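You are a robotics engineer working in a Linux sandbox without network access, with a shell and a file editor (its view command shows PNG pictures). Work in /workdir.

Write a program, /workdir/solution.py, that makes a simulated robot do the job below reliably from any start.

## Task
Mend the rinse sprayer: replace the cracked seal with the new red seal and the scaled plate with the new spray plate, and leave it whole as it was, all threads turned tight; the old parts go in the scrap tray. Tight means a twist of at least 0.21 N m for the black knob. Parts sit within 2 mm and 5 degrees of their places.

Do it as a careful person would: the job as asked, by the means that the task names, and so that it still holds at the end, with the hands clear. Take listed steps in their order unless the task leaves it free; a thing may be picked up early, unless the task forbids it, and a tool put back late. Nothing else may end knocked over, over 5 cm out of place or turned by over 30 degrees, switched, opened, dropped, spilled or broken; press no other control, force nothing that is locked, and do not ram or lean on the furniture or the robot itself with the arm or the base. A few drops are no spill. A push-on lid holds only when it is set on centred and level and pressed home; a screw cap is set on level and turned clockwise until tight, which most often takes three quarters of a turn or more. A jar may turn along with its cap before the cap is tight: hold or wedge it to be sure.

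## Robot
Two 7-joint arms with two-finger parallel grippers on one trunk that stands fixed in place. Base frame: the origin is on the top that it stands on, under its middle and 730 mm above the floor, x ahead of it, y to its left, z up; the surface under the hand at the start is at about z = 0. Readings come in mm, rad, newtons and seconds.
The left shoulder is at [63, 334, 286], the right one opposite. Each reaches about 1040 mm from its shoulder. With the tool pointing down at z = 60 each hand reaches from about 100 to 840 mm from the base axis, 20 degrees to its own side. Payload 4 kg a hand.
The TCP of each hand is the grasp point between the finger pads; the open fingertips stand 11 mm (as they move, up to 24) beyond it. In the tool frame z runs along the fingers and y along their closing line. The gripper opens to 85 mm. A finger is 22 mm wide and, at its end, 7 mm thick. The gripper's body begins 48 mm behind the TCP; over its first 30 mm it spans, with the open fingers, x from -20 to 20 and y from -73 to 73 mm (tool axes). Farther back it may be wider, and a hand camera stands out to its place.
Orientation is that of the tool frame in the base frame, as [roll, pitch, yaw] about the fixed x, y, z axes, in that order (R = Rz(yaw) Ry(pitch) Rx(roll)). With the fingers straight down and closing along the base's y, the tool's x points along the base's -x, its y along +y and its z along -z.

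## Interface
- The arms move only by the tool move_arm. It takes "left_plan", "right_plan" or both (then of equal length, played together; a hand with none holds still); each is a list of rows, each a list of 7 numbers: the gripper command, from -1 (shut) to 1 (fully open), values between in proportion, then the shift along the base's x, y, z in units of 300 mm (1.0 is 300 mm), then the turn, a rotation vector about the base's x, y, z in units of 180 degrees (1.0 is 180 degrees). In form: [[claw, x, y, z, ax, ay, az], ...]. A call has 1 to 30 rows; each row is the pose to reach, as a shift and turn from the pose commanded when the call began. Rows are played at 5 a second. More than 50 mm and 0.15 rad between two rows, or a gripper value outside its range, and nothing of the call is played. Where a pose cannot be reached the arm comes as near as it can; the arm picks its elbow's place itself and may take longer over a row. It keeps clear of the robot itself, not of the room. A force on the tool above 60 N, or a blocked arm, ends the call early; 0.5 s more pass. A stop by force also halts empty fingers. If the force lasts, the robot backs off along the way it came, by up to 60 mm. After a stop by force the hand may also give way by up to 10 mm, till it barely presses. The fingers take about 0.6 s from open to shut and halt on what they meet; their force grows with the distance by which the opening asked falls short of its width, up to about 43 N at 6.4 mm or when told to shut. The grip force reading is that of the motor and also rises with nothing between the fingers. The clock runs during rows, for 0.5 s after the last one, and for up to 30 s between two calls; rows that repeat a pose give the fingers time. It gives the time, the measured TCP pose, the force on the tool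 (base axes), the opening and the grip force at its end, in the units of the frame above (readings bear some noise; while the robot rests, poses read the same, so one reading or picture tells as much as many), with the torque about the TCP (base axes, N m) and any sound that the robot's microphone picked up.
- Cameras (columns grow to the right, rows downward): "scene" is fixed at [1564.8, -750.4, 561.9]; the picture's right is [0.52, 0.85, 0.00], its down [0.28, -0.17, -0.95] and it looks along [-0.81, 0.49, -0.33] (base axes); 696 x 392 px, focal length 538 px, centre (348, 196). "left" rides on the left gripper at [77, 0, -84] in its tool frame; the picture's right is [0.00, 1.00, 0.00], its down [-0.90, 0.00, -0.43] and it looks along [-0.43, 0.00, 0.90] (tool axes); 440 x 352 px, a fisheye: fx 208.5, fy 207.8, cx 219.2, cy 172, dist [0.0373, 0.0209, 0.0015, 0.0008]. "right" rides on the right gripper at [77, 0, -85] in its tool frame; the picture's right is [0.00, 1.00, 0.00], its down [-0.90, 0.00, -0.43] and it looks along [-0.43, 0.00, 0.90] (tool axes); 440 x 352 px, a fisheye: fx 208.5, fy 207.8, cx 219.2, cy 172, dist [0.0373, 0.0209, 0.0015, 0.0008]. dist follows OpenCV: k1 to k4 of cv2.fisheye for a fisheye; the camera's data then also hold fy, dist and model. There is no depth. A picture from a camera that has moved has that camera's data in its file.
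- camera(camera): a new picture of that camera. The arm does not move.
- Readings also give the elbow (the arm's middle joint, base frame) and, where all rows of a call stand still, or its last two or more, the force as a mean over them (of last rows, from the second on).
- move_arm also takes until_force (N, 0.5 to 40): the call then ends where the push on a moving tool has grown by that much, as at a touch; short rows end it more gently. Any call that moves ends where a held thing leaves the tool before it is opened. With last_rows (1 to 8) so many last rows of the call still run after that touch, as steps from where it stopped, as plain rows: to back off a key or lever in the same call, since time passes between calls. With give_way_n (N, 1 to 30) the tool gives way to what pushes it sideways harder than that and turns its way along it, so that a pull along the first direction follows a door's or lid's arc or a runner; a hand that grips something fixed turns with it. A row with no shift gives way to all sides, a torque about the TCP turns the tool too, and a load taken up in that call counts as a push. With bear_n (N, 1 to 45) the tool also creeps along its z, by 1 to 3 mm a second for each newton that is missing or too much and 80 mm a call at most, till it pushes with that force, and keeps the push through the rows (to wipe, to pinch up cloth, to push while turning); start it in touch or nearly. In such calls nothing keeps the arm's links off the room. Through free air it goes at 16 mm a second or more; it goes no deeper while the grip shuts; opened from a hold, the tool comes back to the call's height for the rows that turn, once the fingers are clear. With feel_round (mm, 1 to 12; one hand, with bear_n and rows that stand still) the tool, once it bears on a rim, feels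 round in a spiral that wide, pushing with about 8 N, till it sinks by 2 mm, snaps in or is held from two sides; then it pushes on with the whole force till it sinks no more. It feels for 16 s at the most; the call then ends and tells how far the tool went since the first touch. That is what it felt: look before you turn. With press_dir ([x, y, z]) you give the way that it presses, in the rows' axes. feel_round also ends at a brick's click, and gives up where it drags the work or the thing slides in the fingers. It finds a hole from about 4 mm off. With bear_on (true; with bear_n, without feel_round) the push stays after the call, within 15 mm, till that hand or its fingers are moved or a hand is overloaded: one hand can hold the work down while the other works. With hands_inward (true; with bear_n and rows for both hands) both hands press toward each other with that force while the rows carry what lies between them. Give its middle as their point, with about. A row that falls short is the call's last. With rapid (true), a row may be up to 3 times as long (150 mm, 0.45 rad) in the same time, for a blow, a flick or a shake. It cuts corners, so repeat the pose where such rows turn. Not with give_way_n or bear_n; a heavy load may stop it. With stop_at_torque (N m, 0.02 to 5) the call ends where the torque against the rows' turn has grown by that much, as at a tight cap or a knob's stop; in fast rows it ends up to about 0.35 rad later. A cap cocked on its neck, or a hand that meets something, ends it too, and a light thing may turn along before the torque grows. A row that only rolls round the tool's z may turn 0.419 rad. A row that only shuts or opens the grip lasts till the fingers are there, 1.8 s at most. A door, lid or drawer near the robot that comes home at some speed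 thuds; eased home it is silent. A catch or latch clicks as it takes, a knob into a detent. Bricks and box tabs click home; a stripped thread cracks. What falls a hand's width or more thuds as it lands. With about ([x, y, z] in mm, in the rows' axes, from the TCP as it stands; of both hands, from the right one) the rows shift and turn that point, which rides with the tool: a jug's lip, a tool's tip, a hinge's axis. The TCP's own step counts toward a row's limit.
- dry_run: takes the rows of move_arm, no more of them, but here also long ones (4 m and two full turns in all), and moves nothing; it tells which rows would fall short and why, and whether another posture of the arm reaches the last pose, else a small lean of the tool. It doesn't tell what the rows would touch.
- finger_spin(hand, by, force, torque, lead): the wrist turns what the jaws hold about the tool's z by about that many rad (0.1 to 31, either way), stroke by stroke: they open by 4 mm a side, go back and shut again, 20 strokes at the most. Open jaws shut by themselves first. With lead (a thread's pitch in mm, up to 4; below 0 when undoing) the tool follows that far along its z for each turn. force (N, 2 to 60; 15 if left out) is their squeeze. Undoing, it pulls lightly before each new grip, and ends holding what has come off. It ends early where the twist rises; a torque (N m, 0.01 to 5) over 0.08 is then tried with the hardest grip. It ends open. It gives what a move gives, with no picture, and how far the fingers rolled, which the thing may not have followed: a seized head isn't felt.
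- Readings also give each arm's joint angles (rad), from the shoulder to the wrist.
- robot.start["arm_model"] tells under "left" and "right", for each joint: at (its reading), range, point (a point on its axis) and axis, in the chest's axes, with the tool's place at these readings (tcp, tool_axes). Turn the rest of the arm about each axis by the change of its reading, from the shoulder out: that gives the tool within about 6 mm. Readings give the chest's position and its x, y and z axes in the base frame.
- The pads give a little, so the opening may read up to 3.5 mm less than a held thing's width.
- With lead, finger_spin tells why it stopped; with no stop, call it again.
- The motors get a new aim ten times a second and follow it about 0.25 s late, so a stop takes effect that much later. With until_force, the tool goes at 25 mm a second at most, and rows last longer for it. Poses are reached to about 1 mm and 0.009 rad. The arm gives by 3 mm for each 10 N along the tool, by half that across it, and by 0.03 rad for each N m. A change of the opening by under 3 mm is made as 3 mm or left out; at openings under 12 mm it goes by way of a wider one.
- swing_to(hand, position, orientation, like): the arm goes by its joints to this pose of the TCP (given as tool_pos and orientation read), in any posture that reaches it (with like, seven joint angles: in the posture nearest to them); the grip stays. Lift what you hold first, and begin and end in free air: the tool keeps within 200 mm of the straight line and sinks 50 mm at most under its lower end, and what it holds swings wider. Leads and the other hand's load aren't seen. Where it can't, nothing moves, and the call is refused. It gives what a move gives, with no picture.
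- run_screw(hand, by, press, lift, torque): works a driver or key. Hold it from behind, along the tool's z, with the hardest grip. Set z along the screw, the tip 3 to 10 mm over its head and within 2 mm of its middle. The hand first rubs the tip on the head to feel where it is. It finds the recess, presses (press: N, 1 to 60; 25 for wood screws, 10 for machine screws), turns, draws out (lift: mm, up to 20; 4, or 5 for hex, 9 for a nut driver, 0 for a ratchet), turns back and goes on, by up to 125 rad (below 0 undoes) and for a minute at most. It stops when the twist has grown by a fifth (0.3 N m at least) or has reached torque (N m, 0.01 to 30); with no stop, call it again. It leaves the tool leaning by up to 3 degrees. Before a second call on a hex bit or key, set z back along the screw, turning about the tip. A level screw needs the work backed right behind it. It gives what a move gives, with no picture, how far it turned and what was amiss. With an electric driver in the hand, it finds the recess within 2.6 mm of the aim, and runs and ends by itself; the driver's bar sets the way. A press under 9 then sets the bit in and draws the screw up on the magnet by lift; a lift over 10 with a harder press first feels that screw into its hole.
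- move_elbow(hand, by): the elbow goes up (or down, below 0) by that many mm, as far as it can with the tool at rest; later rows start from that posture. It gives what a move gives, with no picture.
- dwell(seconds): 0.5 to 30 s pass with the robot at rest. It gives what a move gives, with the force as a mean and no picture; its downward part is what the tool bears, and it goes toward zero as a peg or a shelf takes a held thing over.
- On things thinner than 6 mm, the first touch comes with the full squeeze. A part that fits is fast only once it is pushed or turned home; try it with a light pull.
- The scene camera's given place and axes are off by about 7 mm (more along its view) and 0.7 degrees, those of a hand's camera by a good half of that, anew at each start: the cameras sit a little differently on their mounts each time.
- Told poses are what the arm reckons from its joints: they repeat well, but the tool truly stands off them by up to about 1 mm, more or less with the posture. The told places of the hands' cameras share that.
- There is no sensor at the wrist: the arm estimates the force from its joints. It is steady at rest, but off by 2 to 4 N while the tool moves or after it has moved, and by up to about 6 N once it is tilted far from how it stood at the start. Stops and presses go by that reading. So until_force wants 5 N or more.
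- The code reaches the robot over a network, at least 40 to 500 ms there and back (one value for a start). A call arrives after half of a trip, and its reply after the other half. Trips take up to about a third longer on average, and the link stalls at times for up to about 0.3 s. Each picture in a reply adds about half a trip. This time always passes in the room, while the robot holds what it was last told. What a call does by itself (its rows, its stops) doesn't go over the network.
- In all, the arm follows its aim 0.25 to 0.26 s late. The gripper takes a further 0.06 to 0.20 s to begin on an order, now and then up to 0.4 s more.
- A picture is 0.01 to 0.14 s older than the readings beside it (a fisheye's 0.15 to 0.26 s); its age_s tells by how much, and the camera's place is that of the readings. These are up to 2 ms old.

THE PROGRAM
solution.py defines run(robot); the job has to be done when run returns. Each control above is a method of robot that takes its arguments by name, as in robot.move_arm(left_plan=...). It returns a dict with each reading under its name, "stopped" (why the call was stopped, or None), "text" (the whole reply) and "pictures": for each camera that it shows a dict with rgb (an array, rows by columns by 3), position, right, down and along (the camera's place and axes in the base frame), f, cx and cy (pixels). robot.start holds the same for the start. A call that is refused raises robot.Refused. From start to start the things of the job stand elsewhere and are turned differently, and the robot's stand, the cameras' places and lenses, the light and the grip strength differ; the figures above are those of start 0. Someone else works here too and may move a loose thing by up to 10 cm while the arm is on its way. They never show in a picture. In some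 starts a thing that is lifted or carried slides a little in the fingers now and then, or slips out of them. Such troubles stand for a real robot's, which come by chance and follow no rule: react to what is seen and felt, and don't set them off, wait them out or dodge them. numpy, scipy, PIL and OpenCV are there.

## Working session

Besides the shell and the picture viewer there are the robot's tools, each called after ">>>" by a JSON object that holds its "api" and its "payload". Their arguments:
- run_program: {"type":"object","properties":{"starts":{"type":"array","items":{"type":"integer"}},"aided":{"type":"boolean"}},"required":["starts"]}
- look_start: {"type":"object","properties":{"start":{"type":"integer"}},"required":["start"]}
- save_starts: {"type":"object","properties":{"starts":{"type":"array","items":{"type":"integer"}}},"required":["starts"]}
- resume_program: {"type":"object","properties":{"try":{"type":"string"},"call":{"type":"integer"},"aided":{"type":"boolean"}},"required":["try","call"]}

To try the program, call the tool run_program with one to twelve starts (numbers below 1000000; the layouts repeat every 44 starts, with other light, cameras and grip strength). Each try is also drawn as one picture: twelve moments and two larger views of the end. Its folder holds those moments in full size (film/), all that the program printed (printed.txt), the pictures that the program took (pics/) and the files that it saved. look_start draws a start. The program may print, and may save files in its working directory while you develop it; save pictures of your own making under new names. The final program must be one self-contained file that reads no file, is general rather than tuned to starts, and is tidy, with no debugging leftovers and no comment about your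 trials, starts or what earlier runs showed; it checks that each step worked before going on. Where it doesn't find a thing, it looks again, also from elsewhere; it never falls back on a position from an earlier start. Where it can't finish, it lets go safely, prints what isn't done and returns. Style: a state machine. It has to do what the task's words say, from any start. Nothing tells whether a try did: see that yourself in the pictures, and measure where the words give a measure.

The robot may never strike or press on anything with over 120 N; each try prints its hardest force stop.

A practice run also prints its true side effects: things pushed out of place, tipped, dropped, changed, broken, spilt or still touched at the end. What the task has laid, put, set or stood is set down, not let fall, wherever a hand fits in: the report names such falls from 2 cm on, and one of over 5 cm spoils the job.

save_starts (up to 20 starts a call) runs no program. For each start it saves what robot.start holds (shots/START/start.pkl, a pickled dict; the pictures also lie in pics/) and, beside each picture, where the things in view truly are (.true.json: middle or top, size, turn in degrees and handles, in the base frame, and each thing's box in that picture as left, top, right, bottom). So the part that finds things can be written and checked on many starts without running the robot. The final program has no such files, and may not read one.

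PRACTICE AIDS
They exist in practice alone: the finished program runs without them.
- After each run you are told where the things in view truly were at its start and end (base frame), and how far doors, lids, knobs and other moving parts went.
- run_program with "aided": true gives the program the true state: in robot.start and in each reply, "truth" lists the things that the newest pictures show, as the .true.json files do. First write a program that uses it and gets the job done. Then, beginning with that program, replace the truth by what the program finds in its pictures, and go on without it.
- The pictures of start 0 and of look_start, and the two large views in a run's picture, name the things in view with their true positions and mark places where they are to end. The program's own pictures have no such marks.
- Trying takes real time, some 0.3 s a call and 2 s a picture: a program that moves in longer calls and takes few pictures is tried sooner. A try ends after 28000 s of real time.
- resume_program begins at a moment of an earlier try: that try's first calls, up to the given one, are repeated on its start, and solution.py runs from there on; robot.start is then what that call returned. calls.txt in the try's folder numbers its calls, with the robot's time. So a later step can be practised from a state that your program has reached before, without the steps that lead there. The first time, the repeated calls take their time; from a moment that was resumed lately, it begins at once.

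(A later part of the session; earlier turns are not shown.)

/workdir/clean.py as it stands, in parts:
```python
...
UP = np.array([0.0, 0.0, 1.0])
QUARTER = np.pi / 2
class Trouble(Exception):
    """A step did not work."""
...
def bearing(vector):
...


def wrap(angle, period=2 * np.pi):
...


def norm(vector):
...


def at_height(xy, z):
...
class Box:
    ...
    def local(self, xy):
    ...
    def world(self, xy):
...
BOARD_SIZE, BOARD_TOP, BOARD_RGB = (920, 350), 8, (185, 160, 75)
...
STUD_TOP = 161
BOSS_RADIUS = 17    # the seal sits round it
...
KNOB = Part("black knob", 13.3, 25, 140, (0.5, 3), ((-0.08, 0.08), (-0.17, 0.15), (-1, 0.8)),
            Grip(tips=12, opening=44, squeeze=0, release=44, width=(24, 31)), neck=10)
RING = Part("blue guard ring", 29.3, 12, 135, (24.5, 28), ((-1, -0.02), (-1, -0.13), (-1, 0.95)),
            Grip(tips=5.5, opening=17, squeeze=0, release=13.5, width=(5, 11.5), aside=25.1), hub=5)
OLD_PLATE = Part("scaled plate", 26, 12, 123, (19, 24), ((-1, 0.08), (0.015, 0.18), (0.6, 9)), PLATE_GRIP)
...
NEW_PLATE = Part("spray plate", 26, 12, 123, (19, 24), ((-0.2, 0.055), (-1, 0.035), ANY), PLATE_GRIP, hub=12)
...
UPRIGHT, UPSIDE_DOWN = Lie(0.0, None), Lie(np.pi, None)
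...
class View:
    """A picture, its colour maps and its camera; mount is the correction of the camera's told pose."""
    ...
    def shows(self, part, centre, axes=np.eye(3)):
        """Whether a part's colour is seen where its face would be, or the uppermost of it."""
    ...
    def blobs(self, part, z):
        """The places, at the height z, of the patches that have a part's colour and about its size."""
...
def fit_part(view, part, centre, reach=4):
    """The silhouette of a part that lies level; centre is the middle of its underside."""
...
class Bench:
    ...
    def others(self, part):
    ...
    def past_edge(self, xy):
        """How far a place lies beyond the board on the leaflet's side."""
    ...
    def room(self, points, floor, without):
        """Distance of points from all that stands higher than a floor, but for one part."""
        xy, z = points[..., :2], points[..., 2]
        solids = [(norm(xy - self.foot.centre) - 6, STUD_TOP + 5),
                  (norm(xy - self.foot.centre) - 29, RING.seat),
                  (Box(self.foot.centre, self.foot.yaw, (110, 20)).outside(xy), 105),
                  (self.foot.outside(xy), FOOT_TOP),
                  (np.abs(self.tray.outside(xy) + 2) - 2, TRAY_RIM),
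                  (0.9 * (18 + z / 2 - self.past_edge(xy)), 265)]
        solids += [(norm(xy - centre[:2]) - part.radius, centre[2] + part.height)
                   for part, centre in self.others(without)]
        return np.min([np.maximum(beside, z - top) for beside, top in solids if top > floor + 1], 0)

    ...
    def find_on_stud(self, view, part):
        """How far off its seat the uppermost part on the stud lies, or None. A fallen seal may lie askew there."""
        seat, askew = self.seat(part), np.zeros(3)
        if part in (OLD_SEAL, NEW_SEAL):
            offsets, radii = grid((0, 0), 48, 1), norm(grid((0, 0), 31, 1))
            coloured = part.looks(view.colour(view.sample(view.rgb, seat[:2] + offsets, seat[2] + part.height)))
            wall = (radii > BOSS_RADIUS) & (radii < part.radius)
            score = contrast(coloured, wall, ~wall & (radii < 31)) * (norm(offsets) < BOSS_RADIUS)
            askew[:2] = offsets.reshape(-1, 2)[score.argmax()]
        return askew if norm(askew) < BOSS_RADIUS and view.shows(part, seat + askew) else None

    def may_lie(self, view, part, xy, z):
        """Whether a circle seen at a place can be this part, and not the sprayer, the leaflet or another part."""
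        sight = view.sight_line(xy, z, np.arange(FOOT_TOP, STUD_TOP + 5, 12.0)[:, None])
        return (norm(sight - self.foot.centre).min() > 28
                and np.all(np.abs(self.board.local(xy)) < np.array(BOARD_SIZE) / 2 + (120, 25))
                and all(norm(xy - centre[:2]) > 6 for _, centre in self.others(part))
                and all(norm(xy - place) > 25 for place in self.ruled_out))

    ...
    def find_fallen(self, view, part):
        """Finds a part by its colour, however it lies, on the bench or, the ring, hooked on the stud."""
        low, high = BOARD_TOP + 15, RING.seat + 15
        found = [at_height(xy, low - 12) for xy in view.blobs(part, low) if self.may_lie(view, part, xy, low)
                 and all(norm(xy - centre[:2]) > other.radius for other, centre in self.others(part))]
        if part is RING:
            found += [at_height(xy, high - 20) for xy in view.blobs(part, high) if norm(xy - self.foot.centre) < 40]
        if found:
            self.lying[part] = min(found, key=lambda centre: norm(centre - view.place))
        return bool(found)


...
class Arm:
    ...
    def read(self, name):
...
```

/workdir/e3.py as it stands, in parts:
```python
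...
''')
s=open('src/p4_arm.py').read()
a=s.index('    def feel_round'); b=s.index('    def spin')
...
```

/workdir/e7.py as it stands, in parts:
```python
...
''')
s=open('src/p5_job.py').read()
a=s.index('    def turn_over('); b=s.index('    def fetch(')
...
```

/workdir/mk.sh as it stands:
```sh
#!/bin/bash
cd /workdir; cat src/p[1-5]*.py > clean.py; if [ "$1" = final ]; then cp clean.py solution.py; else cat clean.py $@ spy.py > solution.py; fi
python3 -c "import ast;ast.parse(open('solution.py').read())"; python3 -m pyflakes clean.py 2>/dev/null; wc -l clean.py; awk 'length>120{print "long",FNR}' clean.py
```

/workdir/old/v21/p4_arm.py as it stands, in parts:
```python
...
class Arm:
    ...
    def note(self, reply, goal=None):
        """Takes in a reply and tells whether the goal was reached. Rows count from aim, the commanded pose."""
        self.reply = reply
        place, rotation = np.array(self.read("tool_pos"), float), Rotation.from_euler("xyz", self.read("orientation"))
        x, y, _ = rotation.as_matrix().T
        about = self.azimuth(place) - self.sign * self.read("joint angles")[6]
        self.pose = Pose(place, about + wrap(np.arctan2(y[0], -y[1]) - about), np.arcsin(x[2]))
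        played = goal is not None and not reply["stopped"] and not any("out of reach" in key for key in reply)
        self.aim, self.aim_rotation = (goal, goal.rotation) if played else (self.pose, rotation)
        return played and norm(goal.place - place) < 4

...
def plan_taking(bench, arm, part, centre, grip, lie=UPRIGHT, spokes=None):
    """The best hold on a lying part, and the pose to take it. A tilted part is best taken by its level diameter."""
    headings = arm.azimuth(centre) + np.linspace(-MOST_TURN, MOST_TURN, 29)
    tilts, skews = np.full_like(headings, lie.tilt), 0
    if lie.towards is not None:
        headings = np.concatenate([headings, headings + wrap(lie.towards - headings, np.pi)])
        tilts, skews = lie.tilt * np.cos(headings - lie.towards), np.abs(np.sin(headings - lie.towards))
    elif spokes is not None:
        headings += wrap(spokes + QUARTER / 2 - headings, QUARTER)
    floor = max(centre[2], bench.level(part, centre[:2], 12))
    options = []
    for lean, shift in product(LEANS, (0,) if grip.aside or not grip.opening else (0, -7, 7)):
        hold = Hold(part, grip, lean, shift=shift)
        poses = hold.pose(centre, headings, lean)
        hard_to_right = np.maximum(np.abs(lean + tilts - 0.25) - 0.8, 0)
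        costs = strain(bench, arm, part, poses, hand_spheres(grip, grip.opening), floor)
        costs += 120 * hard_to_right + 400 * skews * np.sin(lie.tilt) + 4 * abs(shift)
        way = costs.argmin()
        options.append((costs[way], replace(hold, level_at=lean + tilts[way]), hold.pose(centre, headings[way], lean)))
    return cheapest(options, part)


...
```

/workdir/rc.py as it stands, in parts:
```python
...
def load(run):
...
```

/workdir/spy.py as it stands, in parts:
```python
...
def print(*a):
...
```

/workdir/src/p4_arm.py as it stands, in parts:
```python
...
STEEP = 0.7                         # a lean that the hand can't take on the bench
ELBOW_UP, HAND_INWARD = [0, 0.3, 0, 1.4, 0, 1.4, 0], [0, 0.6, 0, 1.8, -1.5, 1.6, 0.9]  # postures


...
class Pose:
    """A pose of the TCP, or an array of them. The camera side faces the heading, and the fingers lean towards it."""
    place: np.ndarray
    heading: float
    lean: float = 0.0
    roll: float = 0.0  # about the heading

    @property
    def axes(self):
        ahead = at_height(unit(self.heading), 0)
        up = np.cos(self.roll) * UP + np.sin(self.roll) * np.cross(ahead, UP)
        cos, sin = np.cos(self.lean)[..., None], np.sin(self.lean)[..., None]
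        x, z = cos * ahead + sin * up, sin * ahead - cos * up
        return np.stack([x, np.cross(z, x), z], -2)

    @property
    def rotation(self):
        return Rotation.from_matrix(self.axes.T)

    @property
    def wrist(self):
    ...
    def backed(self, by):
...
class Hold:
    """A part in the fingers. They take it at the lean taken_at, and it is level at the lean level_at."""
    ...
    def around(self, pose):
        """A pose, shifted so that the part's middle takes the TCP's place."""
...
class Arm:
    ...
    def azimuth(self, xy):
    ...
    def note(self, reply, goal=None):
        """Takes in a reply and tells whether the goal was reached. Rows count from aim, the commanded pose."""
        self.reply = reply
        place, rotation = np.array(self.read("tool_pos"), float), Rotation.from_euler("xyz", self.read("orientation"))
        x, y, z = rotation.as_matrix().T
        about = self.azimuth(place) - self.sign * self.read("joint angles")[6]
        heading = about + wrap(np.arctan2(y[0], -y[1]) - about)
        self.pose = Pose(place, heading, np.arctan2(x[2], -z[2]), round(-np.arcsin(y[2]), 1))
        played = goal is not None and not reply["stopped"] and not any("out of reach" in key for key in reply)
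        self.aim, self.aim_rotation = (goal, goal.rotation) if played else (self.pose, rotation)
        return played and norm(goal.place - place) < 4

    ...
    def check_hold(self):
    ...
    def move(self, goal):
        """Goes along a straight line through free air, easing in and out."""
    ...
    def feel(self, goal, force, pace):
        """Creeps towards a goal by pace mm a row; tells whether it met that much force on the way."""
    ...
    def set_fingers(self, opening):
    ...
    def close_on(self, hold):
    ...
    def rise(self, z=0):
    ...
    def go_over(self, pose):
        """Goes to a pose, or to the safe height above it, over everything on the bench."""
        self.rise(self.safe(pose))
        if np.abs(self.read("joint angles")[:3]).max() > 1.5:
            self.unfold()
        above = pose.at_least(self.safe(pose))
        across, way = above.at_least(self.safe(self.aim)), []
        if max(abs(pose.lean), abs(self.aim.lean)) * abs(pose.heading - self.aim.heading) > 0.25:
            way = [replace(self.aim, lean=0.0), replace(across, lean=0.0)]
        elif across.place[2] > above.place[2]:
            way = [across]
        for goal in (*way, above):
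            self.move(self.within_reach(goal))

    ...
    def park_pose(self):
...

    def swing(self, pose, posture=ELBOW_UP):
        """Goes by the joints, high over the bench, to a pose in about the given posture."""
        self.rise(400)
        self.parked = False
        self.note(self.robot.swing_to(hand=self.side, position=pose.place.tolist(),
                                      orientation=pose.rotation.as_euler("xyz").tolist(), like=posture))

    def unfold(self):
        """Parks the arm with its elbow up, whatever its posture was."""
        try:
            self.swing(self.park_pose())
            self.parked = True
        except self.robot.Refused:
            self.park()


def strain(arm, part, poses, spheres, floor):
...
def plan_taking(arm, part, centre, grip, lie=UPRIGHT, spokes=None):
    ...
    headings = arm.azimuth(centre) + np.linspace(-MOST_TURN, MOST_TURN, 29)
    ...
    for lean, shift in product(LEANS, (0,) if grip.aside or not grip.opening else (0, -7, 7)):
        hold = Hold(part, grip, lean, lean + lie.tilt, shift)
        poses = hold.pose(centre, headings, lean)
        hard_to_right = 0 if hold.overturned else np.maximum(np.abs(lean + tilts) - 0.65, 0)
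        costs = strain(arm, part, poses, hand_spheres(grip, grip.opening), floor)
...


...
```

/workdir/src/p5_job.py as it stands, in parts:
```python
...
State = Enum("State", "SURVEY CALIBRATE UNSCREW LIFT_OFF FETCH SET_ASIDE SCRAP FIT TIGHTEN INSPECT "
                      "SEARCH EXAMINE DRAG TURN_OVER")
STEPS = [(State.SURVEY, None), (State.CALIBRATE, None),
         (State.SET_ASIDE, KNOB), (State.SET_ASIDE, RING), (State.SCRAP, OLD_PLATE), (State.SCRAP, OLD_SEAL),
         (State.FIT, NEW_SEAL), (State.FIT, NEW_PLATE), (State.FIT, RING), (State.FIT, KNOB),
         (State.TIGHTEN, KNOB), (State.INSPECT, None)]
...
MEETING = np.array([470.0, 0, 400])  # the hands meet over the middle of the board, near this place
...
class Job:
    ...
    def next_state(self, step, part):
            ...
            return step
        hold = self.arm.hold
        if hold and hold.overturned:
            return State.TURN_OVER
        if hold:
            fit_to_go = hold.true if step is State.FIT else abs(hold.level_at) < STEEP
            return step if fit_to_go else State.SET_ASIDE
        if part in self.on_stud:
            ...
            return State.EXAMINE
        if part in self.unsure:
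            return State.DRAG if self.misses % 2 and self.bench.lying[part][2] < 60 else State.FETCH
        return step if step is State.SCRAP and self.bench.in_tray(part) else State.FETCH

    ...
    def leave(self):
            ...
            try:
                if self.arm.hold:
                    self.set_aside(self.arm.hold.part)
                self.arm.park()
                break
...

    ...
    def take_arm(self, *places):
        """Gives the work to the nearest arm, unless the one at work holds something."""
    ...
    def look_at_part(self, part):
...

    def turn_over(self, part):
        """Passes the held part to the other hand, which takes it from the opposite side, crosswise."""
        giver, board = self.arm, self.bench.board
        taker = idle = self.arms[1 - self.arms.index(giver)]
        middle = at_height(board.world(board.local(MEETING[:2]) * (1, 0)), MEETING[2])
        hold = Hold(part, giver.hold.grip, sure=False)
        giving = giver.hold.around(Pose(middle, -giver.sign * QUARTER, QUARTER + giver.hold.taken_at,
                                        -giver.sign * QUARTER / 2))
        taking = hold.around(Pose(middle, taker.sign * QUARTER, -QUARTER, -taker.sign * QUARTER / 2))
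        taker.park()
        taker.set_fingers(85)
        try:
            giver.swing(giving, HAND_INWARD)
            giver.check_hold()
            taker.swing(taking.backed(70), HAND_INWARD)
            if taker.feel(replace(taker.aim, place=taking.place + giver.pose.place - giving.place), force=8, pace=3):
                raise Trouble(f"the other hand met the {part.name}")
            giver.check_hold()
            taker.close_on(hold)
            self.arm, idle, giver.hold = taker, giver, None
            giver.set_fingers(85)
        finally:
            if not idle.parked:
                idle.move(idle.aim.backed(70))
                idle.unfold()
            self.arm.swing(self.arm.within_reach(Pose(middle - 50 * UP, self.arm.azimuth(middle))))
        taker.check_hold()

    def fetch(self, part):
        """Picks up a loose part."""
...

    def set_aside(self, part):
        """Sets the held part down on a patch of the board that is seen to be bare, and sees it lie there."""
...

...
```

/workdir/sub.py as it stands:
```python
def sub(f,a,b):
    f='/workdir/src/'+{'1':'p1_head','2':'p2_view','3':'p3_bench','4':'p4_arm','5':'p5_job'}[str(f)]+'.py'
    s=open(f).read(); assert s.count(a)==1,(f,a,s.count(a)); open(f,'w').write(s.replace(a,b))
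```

View /workdir/v/a.png

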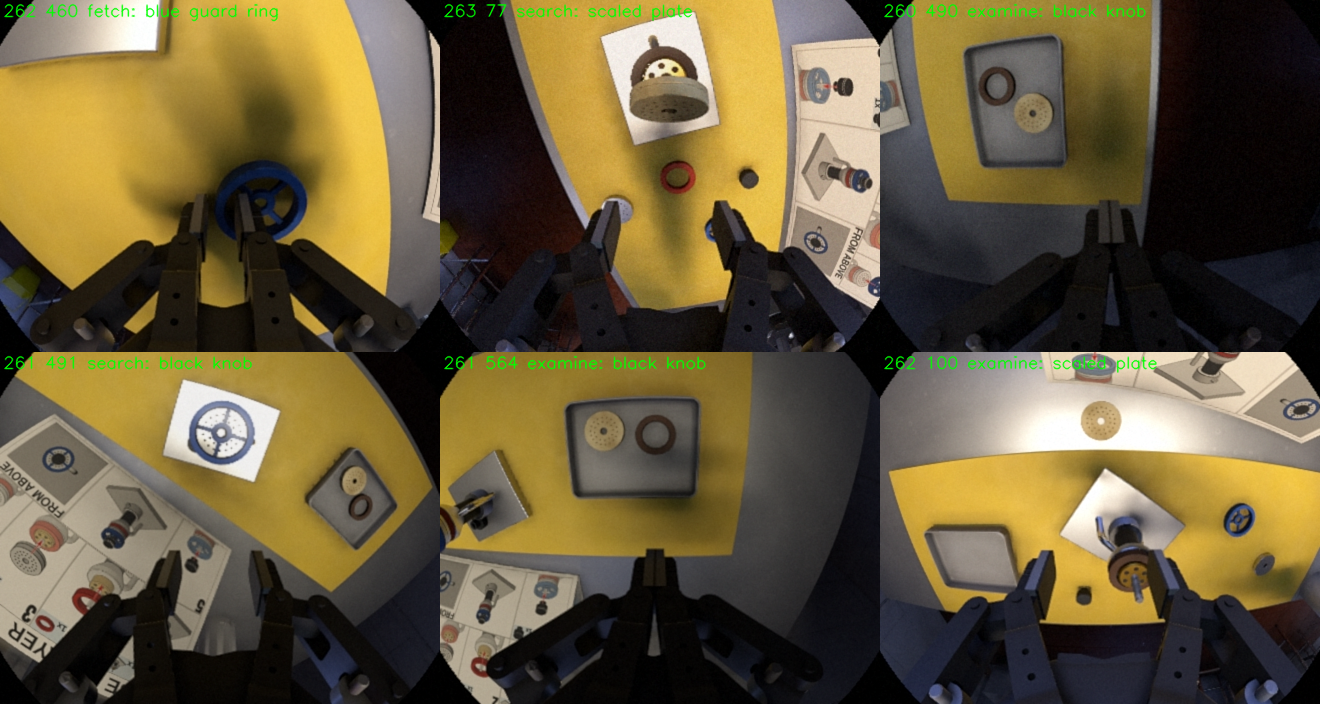

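```bash
cd /workdir && cat > e8.py <<'EOF'
from sub import sub
sub(3,'''        return askew if norm(askew) < BOSS_RADIUS and view.shows(part, seat + askew) else None
''','''        hooked = part in (RING, OLD_PLATE) and fit_part(view, part, seat).support < 0.55
        return askew if norm(askew) < BOSS_RADIUS and not hooked and view.shows(part, seat + askew) else None
''')
sub(3,'''    def may_lie(self, view, part, xy, z):
''','''    def may_lie(self, view, part, xy, z, off_board=25):
''')
sub(3,'np.array(BOARD_SIZE) / 2 + (120, 25))','np.array(BOARD_SIZE) / 2 + (120, off_board))')
sub(3,'''        """Finds a part by its colour, however it lies, on the bench or, the ring, hooked on the stud."""
        low, high = BOARD_TOP + 15, RING.seat + 15
        found = [at_height(xy, low - 12) for xy in view.blobs(part, low) if self.may_lie(view, part, xy, low)
                 and all(norm(xy - centre[:2]) > other.radius for other, centre in self.others(part))]
        if part is RING:
            found += [at_height(xy, high - 20) for xy in view.blobs(part, high) if norm(xy - self.foot.centre) < 40]
''','''        """Finds a part by its colour, however it lies, on the bench or hooked on the stud."""
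        low, high = BOARD_TOP + 15, STUD_TOP - 8
        found = [at_height(xy, low - 12) for xy in view.blobs(part, low) if self.may_lie(view, part, xy, low, 70)
                 and all(norm(xy - centre[:2]) > other.radius + 7 for other, centre in self.others(part))]
        if part in (RING, OLD_PLATE, NEW_PLATE) and all(norm(self.foot.centre - xy) > 25 for xy in self.ruled_out):
            found += [at_height(xy, high - 20) for xy in view.blobs(part, high) if norm(xy - self.foot.centre) < 30]
''')
sub(3,'''        xy, z = points[..., :2], points[..., 2]
        solids = [''','''        xy, z = points[..., :2], points[..., 2]
        leaflet = max(18, self.past_edge(self.lying.get(without, self.board.centre)[:2]) + without.radius)
        solids = [''')
sub(3,'(0.9 * (18 + z / 2 - self.past_edge(xy)), 265)]','(0.9 * (leaflet + z / 2 - self.past_edge(xy)), 265)]')
EOF
python3 e8.py; ./mk.sh h_flip.py; python3 names.py | head -1; cat > t_hi.py <<'EOF'
exec(open('clean.py').read())
import glob,pickle,collections,sys
P={'blue guard ring':RING,'scaled plate':OLD_PLATE,'spray plate':NEW_PLATE}
res=collections.Counter()
for f in sorted(glob.glob('runs/021*/rec.pkl')+glob.glob('runs/018*/rec.pkl')):
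    rec=pickle.load(open(f,'rb')); run=f.split('/')[1]; foot=None; last={}
    for i,r in enumerate(rec):
        for t in r['rep'].get('truth') or []:
            if 'centre' in t: last[t['name']]=t
        if r['name']!='camera' or not r['tag'].startswith(('search')): continue
        p=P.get(r['tag'].split(': ')[1])
        if not p: continue
        c=r['kw']['camera']; v=View(r['rep']['pictures'][c],rec[0]['mounts'][c]); foot=np.array(last['rinse sprayer']['centre'][:2])
        t=last[p.name]; hooked=t['centre'][2]>100 and t['tilt']>10
        if t['centre'][2]>100 and not hooked: continue
        hit=[round(norm(xy-foot)) for xy in v.blobs(p,STUD_TOP-8) if norm(xy-foot)<40]
        res[p.name,hooked,any(h<30 for h in hit)]+=1
        if hooked or hit: print(run,i,p.name[:6],hooked,hit,end='; ')
print(); print(res)
EOF
python3 t_hi.py 2>&1 | cut -c1-2500
```

```text
1476 clean.py
undefined set()
018_start176 83 spray  False [32]; 018_start176 393 scaled False [39, 31]; 018_start177 312 scaled False [20]; 018_start179 557 blue g False [10, 10, 10]; 018_start181 435 scaled False [40]; 018_start183 102 spray  False [37]; 018_start186 281 spray  False [18]; 018_start186 426 scaled False [29, 29]; 018_start186 580 spray  False [30]; 018_start186 582 spray  False [33]; 018_start187 248 spray  False [19]; 018_start187 422 scaled False [36, 29, 38]; 018_start187 548 spray  False [9]; 018_start187 550 spray  False [29]; 018_start187 554 spray  False [18]; 018_start192 461 scaled False [24]; 018_start200 627 scaled False [20]; 018_start200 643 scaled False [20]; 018_start200 657 scaled False [29, 14]; 018_start200 673 scaled False [28, 34]; 018_start200 755 scaled False [20]; 018_start200 767 scaled False [30, 34]; 021_start260 371 blue g True [24, 24]; 021_start260 373 blue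 g True [24, 24]; 021_start261 94 scaled True [11, 37]; 021_start261 353 blue g True [11, 11]; 021_start261 370 blue g False [13]; 021_start262 469 blue g True [10, 9]; 021_start263 77 scaled True [8]; 021_start263 79 scaled True [9]; 021_start263 81 scaled True [20]; 021_start263 83 scaled True []; 021_start263 85 scaled True [15]; 021_start263 87 scaled True []; 021_start263 89 scaled True []; 021_start263 91 scaled True []; 021_start264 77 scaled False [12]; 021_start264 79 scaled False [33]; 021_start264 472 spray  False [38]; 021_start265 76 scaled False [18]; 021_start265 294 blue g True [10, 11, 13]; 021_start265 366 scaled False [23]; 021_start265 368 scaled False [24]; 021_start265 382 scaled False [20]; 021_start265 384 scaled False [25]; 021_start265 402 scaled False [21]; 021_start265 418 scaled False [18]; 021_start265 434 scaled False [21, 20]; 021_start265 450 scaled False [21]; 021_start265 466 scaled False [22]; 021_start265 486 scaled False [21]; 021_start265 502 scaled False [21]; 021_start265 518 scaled False [19, 18]; 021_start265 534 scaled False [37]; 021_start265 566 scaled False [20, 19]; 021_start265 582 scaled False [22]; 021_start265 598 scaled False [23]; 021_start265 630 scaled False [21, 20]; 021_start265 646 scaled False [37, 19]; 021_start265 662 scaled False [20]; 021_start265 678 scaled False [21]; 021_start265 696 scaled False [37]; 021_start265 712 scaled False [20]; 021_start265 728 scaled False [35]; 021_start265 760 scaled False [19]; 021_start265 776 scaled False [22]; 021_start265 792 scaled False [37, 22]; 021_start265 808 scaled False [19]; 021
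Counter({('scaled plate', False, False): 327, ('blue guard ring', False, False): 213, ('spray plate', False, False): 106, ('scaled plate', False, True): 35, ('spray plate', False, True): 5, ('blue guard ring', True, True): 5, ('scaled plate', True, True): 5, ('scaled plate', True, False): 4, ('blue guard ring', False, True): 2})
```

```bash
cd /workdir && cat > e9.py <<'EOF'
from sub import sub
sub(3,'''        if part in (RING, OLD_PLATE, NEW_PLATE) and all(norm(self.foot.centre - xy) > 25 for xy in self.ruled_out):
            found += [at_height(xy, high - 20) for xy in view.blobs(part, high) if norm(xy - self.foot.centre) < 30]
''','''        play = {RING: 35, OLD_PLATE: 16, NEW_PLATE: 16}.get(part, 0)  # how far off the stud it can hang
        found += [at_height(xy, high - 20) for xy in view.blobs(part, high) if norm(xy - self.foot.centre) < play
                  and all(norm(xy - place) > 12 for place in self.ruled_out)]
''')
EOF
python3 e9.py; ./mk.sh h_flip.py; python3 names.py | head -1
```

```text
1477 clean.py
undefined set()
```

>>> {"api": "run_program", "payload": {"starts": [264,265,266,267], "aided": true}}

```text
start 264: the program ran to its end; ended at 782 s after 244 calls; force stops 0; side effects: none; picture: runs/024_start264/film.png
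truly, at the start (base frame, mm): rinse sprayer middle [655.0, -242.0, 85.0], turned -11.0 degrees; red seal middle [854.0, -109.0, 13.0], turned 71.0 degrees; spray plate middle [688.0, -120.0, 14.0], turned -89.0 degrees; blue guard ring middle [655.0, -242.0, 141.0], turned -11.0 degrees; black knob middle [655.0, -242.0, 152.0], turned -11.0 degrees; cracked seal middle [655.0, -242.0, 118.0], turned -11.0 degrees; scaled plate middle [655.0, -242.0, 129.0], turned -11.0 degrees; scrap tray top [310.0, -200.0, 12.0], turned 0.0 degrees; sprayer leaflet middle [576.0, 146.0, 133.0], turned 16.0 degrees; scrap tray middle [310.0, -200.0, 21.0], turned 0.0 degrees; yellow prep board middle [610.0, -200.0, 4.0], turned 0.0 degrees
truly, at the end (base frame, mm): rinse sprayer middle [655.0, -242.0, 85.0], turned -11.0 degrees; red seal middle [854.0, -109.0, 13.0], turned 71.0 degrees; spray plate middle [656.0, -99.0, 14.0], turned -106.0 degrees; blue guard ring middle [489.0, -146.0, 14.0], turned -83.0 degrees; black knob middle [556.0, -106.0, 22.0], turned -60.0 degrees; cracked seal middle [655.0, -242.0, 118.0], turned -11.0 degrees; scaled plate middle [655.0, -242.0, 129.0], turned -11.0 degrees; scrap tray top [310.0, -200.0, 12.0], turned 0.0 degrees; yellow prep board middle [610.0, -200.0, 4.0], turned 0.0 degrees; scrap tray middle [310.0, -200.0, 21.0], turned 0.0 degrees; sprayer leaflet middle [576.0, 146.0, 133.0], turned 16.0 degrees
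[242 782s]  ABORT too many troubles

start 265: the program ran to its end; ended at 447 s after 104 calls; force stops 0; side effects: none; picture: runs/024_start265/film.png
truly, at the start (base frame, mm): rinse sprayer middle [630.0, 267.0, 85.0], turned -148.0 degrees; red seal middle [588.0, 109.0, 13.0], turned -179.0 degrees; spray plate middle [429.0, 148.0, 14.0], turned 47.0 degrees; blue guard ring middle [630.0, 267.0, 141.0], turned -148.0 degrees; black knob middle [630.0, 267.0, 152.0], turned -148.0 degrees; cracked seal middle [630.0, 267.0, 118.0], turned -148.0 degrees; scaled plate middle [630.0, 267.0, 129.0], turned -148.0 degrees; scrap tray top [890.0, 200.0, 12.0], turned -180.0 degrees; sprayer leaflet middle [525.0, -133.0, 133.0], turned 171.0 degrees; yellow prep board middle [590.0, 200.0, 4.0], turned -180.0 degrees
truly, at the end (base frame, mm): rinse sprayer middle [630.0, 267.0, 85.0], turned -148.0 degrees; red seal middle [588.0, 109.0, 13.0], turned -179.0 degrees; spray plate middle [470.0, 151.0, 14.0], turned 65.0 degrees; blue guard ring middle [662.0, 150.0, 14.0], turned -161.0 degrees; black knob middle [446.0, 270.0, 21.0], turned -158.0 degrees; cracked seal middle [630.0, 268.0, 118.0], turned -148.0 degrees; scaled plate middle [630.0, 268.0, 129.0], turned -148.0 degrees; scrap tray top [890.0, 200.0, 12.0], turned -180.0 degrees
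[101 447s]  ABORT too many troubles

start 266: the program ran to its end; ended at 928 s after 285 calls; force stops 0; side effects: none; picture: runs/024_start266/film.png
truly, at the start (base frame, mm): rinse sprayer middle [426.0, 36.0, 85.0], turned 103.0 degrees; red seal middle [586.0, 273.0, 13.0], turned 63.0 degrees; spray plate middle [424.0, 169.0, 14.0], turned 99.0 degrees; blue guard ring middle [426.0, 36.0, 141.0], turned 103.0 degrees; black knob middle [426.0, 36.0, 152.0], turned 103.0 degrees; cracked seal middle [426.0, 36.0, 118.0], turned 103.0 degrees; scaled plate middle [426.0, 36.0, 129.0], turned 103.0 degrees; scrap tray top [500.0, -290.0, 12.0], turned 90.0 degrees; sprayer leaflet middle [177.0, -16.0, 133.0], turned 91.0 degrees; yellow prep board middle [500.0, 10.0, 4.0], turned 90.0 degrees; scrap tray middle [500.0, -290.0, 21.0], turned 90.0 degrees
truly, at the end (base frame, mm): rinse sprayer middle [426.0, 36.0, 85.0], turned 103.0 degrees; red seal middle [586.0, 273.0, 13.0], turned 63.0 degrees; spray plate middle [435.0, 207.0, 14.0], turned -48.0 degrees; blue guard ring middle [580.0, -80.0, 14.0], turned -110.0 degrees; black knob middle [554.0, 86.0, 21.0], turned -57.0 degrees; cracked seal middle [426.0, 36.0, 118.0], turned 104.0 degrees; scaled plate middle [426.0, 36.0, 129.0], turned 104.0 degrees; scrap tray top [500.0, -290.0, 12.0], turned 90.0 degrees
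truly, parts that move: brown carton back bottom flap turns from 90 (shut) to 0 (open) degrees: 0 at the start, 0 to 0 on the way, 0 at the end; brown carton front bottom flap turns from 90 (shut) to 0 (open) degrees: 0 at the start, 0 to 0 on the way, 0 at the end; brown carton left bottom flap turns from 90 (shut) to 0 (open) degrees: 0 at the start, 0 to 0 on the way, 0 at the end
[285 928s] The sprayer is mended.

start 267: the program ran to its end; ended at 883 s after 299 calls; force stops 0; side effects: none; picture: runs/024_start267/film.png
truly, at the start (base frame, mm): rinse sprayer middle [519.0, 54.0, 85.0], turned 27.0 degrees; red seal middle [715.0, 94.0, 13.0], turned -7.0 degrees; spray plate middle [440.0, 185.0, 14.0], turned -26.0 degrees; blue guard ring middle [519.0, 54.0, 141.0], turned 27.0 degrees; black knob middle [519.0, 54.0, 152.0], turned 27.0 degrees; cracked seal middle [519.0, 54.0, 118.0], turned 27.0 degrees; scaled plate middle [519.0, 54.0, 129.0], turned 27.0 degrees; scrap tray top [301.0, -113.0, 12.0], turned 45.0 degrees; sprayer leaflet middle [288.0, 296.0, 133.0], turned 44.0 degrees; yellow prep board middle [515.0, 98.0, 4.0], turned 45.0 degrees; scrap tray middle [301.0, -113.0, 21.0], turned 45.0 degrees
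truly, at the end (base frame, mm): rinse sprayer middle [519.0, 54.0, 85.0], turned 27.0 degrees; red seal middle [715.0, 94.0, 13.0], turned -7.0 degrees; spray plate middle [479.0, 206.0, 14.0], turned -22.0 degrees; blue guard ring middle [411.0, 139.0, 14.0], turned -171.0 degrees; black knob middle [343.0, 71.0, 21.0], turned 44.0 degrees; cracked seal middle [519.0, 54.0, 118.0], turned 27.0 degrees; scaled plate middle [519.0, 54.0, 129.0], turned 27.0 degrees; scrap tray top [301.0, -113.0, 12.0], turned 45.0 degrees; sprayer leaflet middle [288.0, 296.0, 133.0], turned 44.0 degrees
[299 883s] The sprayer is mended.
```

```bash
cd /workdir; for s in 264 265 266 267; do grep -A60 -m1 FLIP runs/024_start$s/log.txt | cut -c1-190 | sed 's/ [0-9]*s\]/]/; s/blue guard //; s/spray //' | tr '\n' ';' | sed 's/  */ /g'; echo; echo; done
```

```text
[95] FLIP;[96] turn over: plate;[105] it found no way there; nothing moved;[105] set aside: plate;[115] examine: plate;[132] fetch: plate;[138] turn over: plate;[147] it found no way there; nothing moved;[147] set aside: plate;[157] examine: plate;[173] fetch: plate;[182] fit: plate;[182] RESULT plate [465, -75, 187] tilt 0;[193] fetch: ring;[201] fit: ring;[201] FLIP;[202] turn over: ring;[212] set aside: ring;[219] examine: ring;[235] fetch: ring;[241] the ring is not in the fingers;[242] ABORT too many troubles;

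[72] FLIP;[73] turn over: plate;[76] it found no way there; nothing moved;[76] turn over: plate;[86] it found no way there; nothing moved;[86] set aside: plate;[96] examine: plate;[99] the right arm was stopped: stopped in row 21 (right hand): the arm was blocked (upper arm on something outside); the commanded pose is now the measured one;[99] examine: plate;[100] the right arm was stopped: stopped in row 3 (right hand): the arm was blocked (upper arm on something outside); the commanded pose is now the measured one;[100] examine: plate;[101] the right arm was stopped: stopped in row 3 (right hand): the arm was blocked (upper arm on something outside); the commanded pose is now the measured one;[101] ABORT too many troubles;

[90] FLIP;[91] turn over: plate;[101] set aside: plate;[108] examine: plate;[124] fetch: plate;[130] turn over: plate;[140] set aside: plate;[147] examine: plate;[162] fetch: plate;[171] fit: plate;[171] RESULT plate [436, 206, 188] tilt 0;[182] fetch: ring;[190] fit: ring;[190] FLIP;[191] turn over: ring;[201] set aside: ring;[208] examine: ring;[223] fetch: ring;[229] turn over: ring;[239] set aside: ring;[246] examine: ring;[263] fetch: ring;[272] fit: ring;[272] RESULT ring [605, -12, 182] tilt 1;[285] The sprayer is mended.;

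[91] FLIP;[92] turn over: plate;[102] set aside: plate;[109] examine: plate;[127] fetch: plate;[133] turn over: plate;[143] set aside: plate;[147] the plate is not in the fingers;[150] search: plate;[157] examine: plate;[170] fetch: plate;[179] fit: plate;[179] RESULT plate [446, 172, 187] tilt 0;[190] fetch: ring;[198] fit: ring;[198] FLIP;[199] turn over: ring;[209] set aside: ring;[216] examine: ring;[233] fetch: ring;[239] turn over: ring;[249] set aside: ring;[257] examine: ring;[275] fetch: ring;[286] fit: ring;[286] RESULT ring [412, 140, 182] tilt 0;[299] The sprayer is mended.;
```

```bash
cd /workdir && python3 rj.py 024_start264 97 116 | cut -c1-150; echo; python3 rj.py 024_start265 73 100 | cut -c1-170
```

```text
97 move l p[300,430,400] h0.39 l-0.00 q[-0.3,-0.1,0.1,1.7,0.0,1.6,-0.0] e[6,320,703] w85  
98 move r p[588,-152,400] h0.48 l-0.00 q[0.3,0.7,0.0,0.6,-0.0,1.9,0.2] e[305,-252,619] w51  
99 swin r p[470,-212,400] h1.57 l1.57 q[-0.7,0.6,-0.4,1.8,-1.1,1.7,1.6] e[251,-491,624] w51  
100 swin l p[469,-106,400] h1.58 l-1.57 q[-0.2,0.7,-0.7,1.9,-1.6,1.0,0.2] e[322,384,611] w85  
101 move l p[470,-177,400] h1.57 l-1.57 q[-0.0,0.7,-0.7,1.8,-1.7,0.9,0.2] e[343,341,597] w85  
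102 move l p[469,-177,400] h1.57 l-1.57 q[-0.0,0.7,-0.7,1.8,-1.7,0.9,0.2] e[342,341,598] w50  
103 move r p[469,-211,400] h1.57 l1.57 q[-0.7,0.6,-0.4,1.8,-1.1,1.7,1.6] e[251,-492,624] w85  
104 move r p[470,-282,400] h1.57 l1.57 q[-0.8,0.7,-0.3,1.7,-1.1,1.8,1.6] e[247,-521,610] w85  
105 swin r p[300,-429,400] h-0.39 l0.00 q[-0.3,-0.1,0.1,1.7,0.0,1.6,-0.0] e[6,-317,703] w85  
106 move l p[469,-177,400] h1.57 l0.00 q[1.1,0.6,-0.1,1.1,-2.3,-1.3,0.2] e[160,123,638] w50  
107 move l p[430,-109,315] h0.37 l0.00 q[0.2,0.5,-0.9,1.4,-2.7,-1.0,1.6] e[269,290,649] w50  
108 move l p[389,-40,230] h-0.85 l-0.00 q[0.3,0.8,-1.1,1.4,-2.4,-1.4,2.6] e[341,265,592] w50  
109 move l p[389,-40,230] h-0.84 l-0.00 q[0.3,0.8,-1.1,1.4,-2.4,-1.4,2.6] e[341,265,593] w50  
111 move l p[463,-73,229] h-0.78 l0.00 q[0.4,0.9,-1.0,1.1,-2.4,-1.5,2.7] e[366,226,555] w50  
112 move l p[464,-74,66] h-0.78 l0.00 q[0.3,1.1,-0.9,1.3,-2.3,-1.2,2.6] e[408,213,492] w50  
113 move l p[464,-74,47] h-0.78 l0.00 q[0.4,1.1,-0.9,1.3,-2.2,-1.1,2.5] e[413,210,482] w50  
114 move l p[464,-74,33] h-0.78 l0.00 q[0.4,1.1,-0.9,1.3,-2.2,-1.1,2.5] e[416,208,474] w50 17 (left hand): the force on the tool changed by as much as
115 move l p[464,-74,33] h-0.78 l0.00 q[0.4,1.1,-0.9,1.3,-2.2,-1.1,2.5] e[416,208,474] w58  
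116 move l p[464,-74,68] h-0.78 l0.00 q[0.3,1.1,-1.0,1.3,-2.3,-1.2,2.6] e[409,214,491] w58  

73 move l p[428,148,230] h-0.46 l0.00 q[0.4,0.3,-0.1,1.7,0.0,1.1,-0.0] e[185,284,685] w52  
74 move r p[300,-430,400] h-0.39 l0.00 q[-0.4,-0.1,-0.0,1.7,0.0,1.6,0.0] e[8,-313,703] w85  
75 move l p[428,148,400] h-0.46 l0.00 q[0.4,0.2,-0.1,1.3,0.0,1.6,-0.0] e[152,297,695] w52  
76 swin l p[471,198,350] h-0.31 l0.00 q[0.2,0.3,-0.2,1.4,0.1,1.5,-0.1] e[181,316,689] w52  
77 move r p[300,-430,400] h-0.39 l0.00 q[-0.4,-0.1,-0.0,1.7,0.0,1.6,0.0] e[8,-313,703] w85  
78 move l p[471,198,400] h-0.31 l0.00 q[0.2,0.3,-0.2,1.2,0.1,1.6,-0.0] e[180,315,689] w52  
79 swin l p[471,216,400] h-1.58 l1.58 q[-0.7,0.7,-0.4,1.8,-1.1,1.7,1.6] e[252,497,621] w52  
80 swin r p[471,111,400] h-1.57 l-1.57 q[-0.2,0.7,-0.7,1.9,-1.6,1.0,0.2] e[323,-382,610] w85  
81 move r p[472,181,400] h-1.57 l-1.57 q[-0.0,0.8,-0.7,1.8,-1.7,0.9,0.2] e[344,-339,597] w85  
82 move r p[471,181,400] h-1.57 l-1.57 q[-0.0,0.7,-0.7,1.8,-1.7,0.9,0.2] e[343,-339,597] w52  
83 move l p[471,215,400] h-1.57 l1.57 q[-0.7,0.6,-0.4,1.8,-1.1,1.7,1.6] e[251,496,622] w85  
84 move l p[471,285,400] h-1.57 l1.57 q[-0.8,0.7,-0.3,1.7,-1.1,1.8,1.5] e[246,525,609] w85  
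85 move l p[386,358,400] h-0.59 l0.79 q[-1.0,-0.0,-0.1,1.9,-0.8,1.5,1.5] e[52,328,707] w85  
86 move l p[300,429,400] h0.40 l-0.00 q[-1.1,-0.1,-0.6,1.7,-0.1,1.6,0.1] e[26,277,702] w85  
87 move r p[471,181,401] h-1.58 l-0.01 q[1.1,0.6,-0.2,1.1,-2.3,-1.3,0.2] e[164,-122,636] w52  
88 move r p[445,136,315] h-0.35 l0.00 q[0.3,0.6,-0.8,1.3,-2.8,-1.0,1.7] e[278,-263,640] w52  
89 move r p[420,91,230] h0.86 l0.00 q[0.4,0.8,-1.0,1.2,-2.5,-1.5,2.7] e[345,-212,572] w52  
90 move r p[420,91,230] h0.86 l0.00 q[0.4,0.8,-1.0,1.2,-2.5,-1.5,2.7] e[345,-212,572] w52  
92 move r p[470,150,230] h0.87 l-0.00 q[0.6,1.0,-0.9,0.8,-2.4,-1.6,2.8] e[355,-142,520] w52  
93 move r p[469,149,66] h0.86 l-0.00 q[0.5,1.1,-0.9,1.0,-2.3,-1.3,2.7] e[391,-142,464] w52  
94 move r p[470,150,47] h0.86 l-0.00 q[0.5,1.2,-0.9,1.0,-2.3,-1.2,2.7] e[395,-139,454] w52  
95 move r p[469,150,31] h0.86 l-0.00 q[0.5,1.2,-0.9,1.1,-2.3,-1.2,2.7] e[398,-137,445] w52 18 (right hand): the force on the tool changed by as much as was asked; the com
96 move r p[469,150,31] h0.86 l-0.00 q[0.5,1.2,-0.9,1.1,-2.3,-1.2,2.7] e[398,-137,445] w58  
97 move r p[470,149,66] h0.86 l0.00 q[0.5,1.1,-0.9,1.0,-2.3,-1.3,2.7] e[393,-143,462] w58  
98 move r p[448,125,340] h0.86 l-0.00 q[0.6,0.9,-1.0,0.6,-2.4,-1.9,2.9] e[326,-149,558] w58  
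99 move r p[302,-417,401] h-0.37 l0.01 q[-1.7,0.5,-2.1,1.7,-2.7,-1.8,2.4] e[22,-534,652] w58 21 (right hand): the arm was blocked (upper arm on something outside); the co
100 move r p[302,-417,403] h-0.37 l0.01 q[-1.7,0.5,-2.1,1.7,-2.7,-1.7,2.4] e[13,-517,660] w58 3 (right hand): the arm was blocked (upper arm on something outside); the co
```

```bash
cd /workdir && cat > e10.py <<'EOF'
from sub import sub
sub(4,'''ELBOW_UP, HAND_INWARD = [0, 0.3, 0, 1.4, 0, 1.4, 0], [0, 0.6, 0, 1.8, -1.5, 1.6, 0.9]  # postures
''','''ELBOW_UP = [0, 0.3, 0, 1.4, 0, 1.4, 0]
''')
s=open('src/p4_arm.py').read()
a=s.index('    def swing('); b=s.index('        except self.robot.Refused:')
s=s[:a]+'''    def unfold(self):
        """Parks the arm with its elbow up, whatever its posture was."""
        self.rise(400)
        pose = self.park_pose()
        try:
            self.note(self.robot.swing_to(hand=self.side, position=pose.place.tolist(),
                                          orientation=pose.rotation.as_euler("xyz").tolist(), like=ELBOW_UP))
            self.parked = True
'''+s[b:]
open('src/p4_arm.py','w').write(s)
sub(4,'''        x, y, z = rotation.as_matrix().T
        about = self.azimuth(place) - self.sign * self.read("joint angles")[6]
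        heading = about + wrap(np.arctan2(y[0], -y[1]) - about)
        self.pose = Pose(place, heading, np.arctan2(x[2], -z[2]), round(-np.arcsin(y[2]), 1))
''','''        x, y, _ = rotation.as_matrix().T
        about = self.azimuth(place) - self.sign * self.read("joint angles")[6]
        heading = about + wrap(bearing(x + np.cross(UP, y)) - about)
        self.pose = Pose(place, heading, np.arcsin(x[2]), round(-np.arcsin(y[2]), 1))
''')
sub(4,'''    roll: float = 0.0  # about the heading
''','''    roll: float = 0.0  # about the heading, instead of a lean
''')
sub(4,'''        if np.abs(self.read("joint angles")[:3]).max() > 1.5:
''','''        joints = self.read("joint angles")
        if np.abs(joints[:3]).max() > 1.5 or joints[5] < 0:
''')
sub(4,'''
    @property
    def overturned(self):
        """Whether it is a disc held upside down, which does not stay put half way round on its rim."""
        return not self.part.neck and self.level_at - self.taken_at > 2
''','')
sub(4,'''        hold = Hold(part, grip, lean, lean + lie.tilt, shift)
''','''        hold = Hold(part, grip, lean, shift=shift)
''')
sub(4,'hard_to_right = 0 if hold.overturned else np.maximum','hard_to_right = np.maximum')
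sub(5,'''        hold = self.arm.hold
        if hold and hold.overturned:
            return State.TURN_OVER
        if hold:
            fit_to_go = hold.true if step is State.FIT else abs(hold.level_at) < STEEP
''','''        if self.arm.hold:
            fit_to_go = self.arm.hold.true if step is State.FIT else abs(self.arm.hold.level_at) < STEEP
''')
sub(5,'''        if part in self.unsure:
            return State.DRAG''','''        if self.lie is UPSIDE_DOWN and part is not KNOB:
            return State.TURN_OVER
        if part in self.unsure:
            return State.DRAG''')
s=open('src/p5_job.py').read()
a=s.index('    def turn_over('); b=s.index('    def fetch(')
s=s[:a]+s[b:]
b=s.index('    def set_aside(')
s=s[:b]+'''    def turn_over(self, part):
        """Picks up a disc that lies upside down, and has the other hand take it from the opposite side, crosswise."""
        self.lie = UPRIGHT  # to the fingers it is the same either way up
        self.fetch(part)
        giver, board = self.arm, self.bench.board
        if giver.hold.taken_at:
            raise Trouble(f"the {part.name} is held at a slant")
        taker = idle = self.arms[1 - self.arms.index(giver)]
        hold = replace(giver.hold, shift=0)
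        middle = at_height(board.world(board.local(MEETING[:2]) * (1, 0)), MEETING[2])
        taking = hold.around(Pose(middle, 0.0, roll=-taker.sign * QUARTER))
        giver.go_over(giver.hold.around(Pose(middle, -giver.sign * QUARTER, lean=QUARTER)))
        try:
            taker.opening = 85
            taker.move(taking.backed(70))
            if taker.feel(taking, force=8, pace=3):
                raise Trouble(f"the other hand met the {part.name}")
            giver.check_hold()
            taker.close_on(hold)
            self.arm, idle, giver.hold = taker, giver, None
            giver.set_fingers(85)
        finally:
            idle.move(idle.aim.backed(90))
            idle.unfold()
        taker.check_hold()

'''+s[b:]
open('src/p5_job.py','w').write(s)
EOF
python3 e10.py; cat > h_flip.py <<'EOF'

# ---- development harness: turns parts over and back
MAXT=(8,2200)
_Job=Job
class Job(_Job):
    def __init__(s,robot):
        super().__init__(robot)
        s.steps=list(STEPS[:4])+[(State.FIT,NEW_PLATE),(State.FIT,RING)]; s.todo={NEW_PLATE:1,RING:1}
    def tr(s,part):
        for r in _SPY[0].rec[::-1]:
            for t in r['rep'].get('truth') or []:
                if t['name']==part.name and 'centre' in t: return f"{[int(c) for c in t['centre']]} tilt {t['tilt']}"
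    def fit(s,part):
        print(f"  RESULT {part.name} {s.tr(part)}"); s.set_aside(part)
    def fetch(s,part):
        if s.todo.get(part) and not s.lie:
            s.todo[part]-=1; s.take_arm(s.bench.lying[part],s.bench.foot.centre); s.look_at_part(part); s.lie=UPSIDE_DOWN; s.unsure.add(part); print('  FLIP'); return
        super().fetch(part)
EOF
./mk.sh h_flip.py; python3 names.py | head -1; python3 - <<'EOF'
exec(open('/workdir/clean.py').read())
for p in (Pose(np.zeros(3),0.7,0.5),Pose(np.zeros(3),-1.57,1.57),Pose(np.zeros(3),0.1,0,1.57),Pose(np.zeros(3),2.5,0,-0.8)):
    x,y,z=p.axes; print(bearing(x+np.cross(UP,y)),np.arcsin(x[2]),-np.arcsin(y[2]),z.round(2))
EOF
```

```text
1466 clean.py
undefined set()
0.6999999999999998 0.5 2.7755575615628914e-17 [ 0.37  0.31 -0.88]
-1.57 1.5699999999999876 -0.0 [ 0. -1. -0.]
0.1 0.0 1.570000000000127 [-0.1  1.  -0. ]
2.5 0.0 -0.8000000000000003 [ 0.43  0.57 -0.7 ]
```

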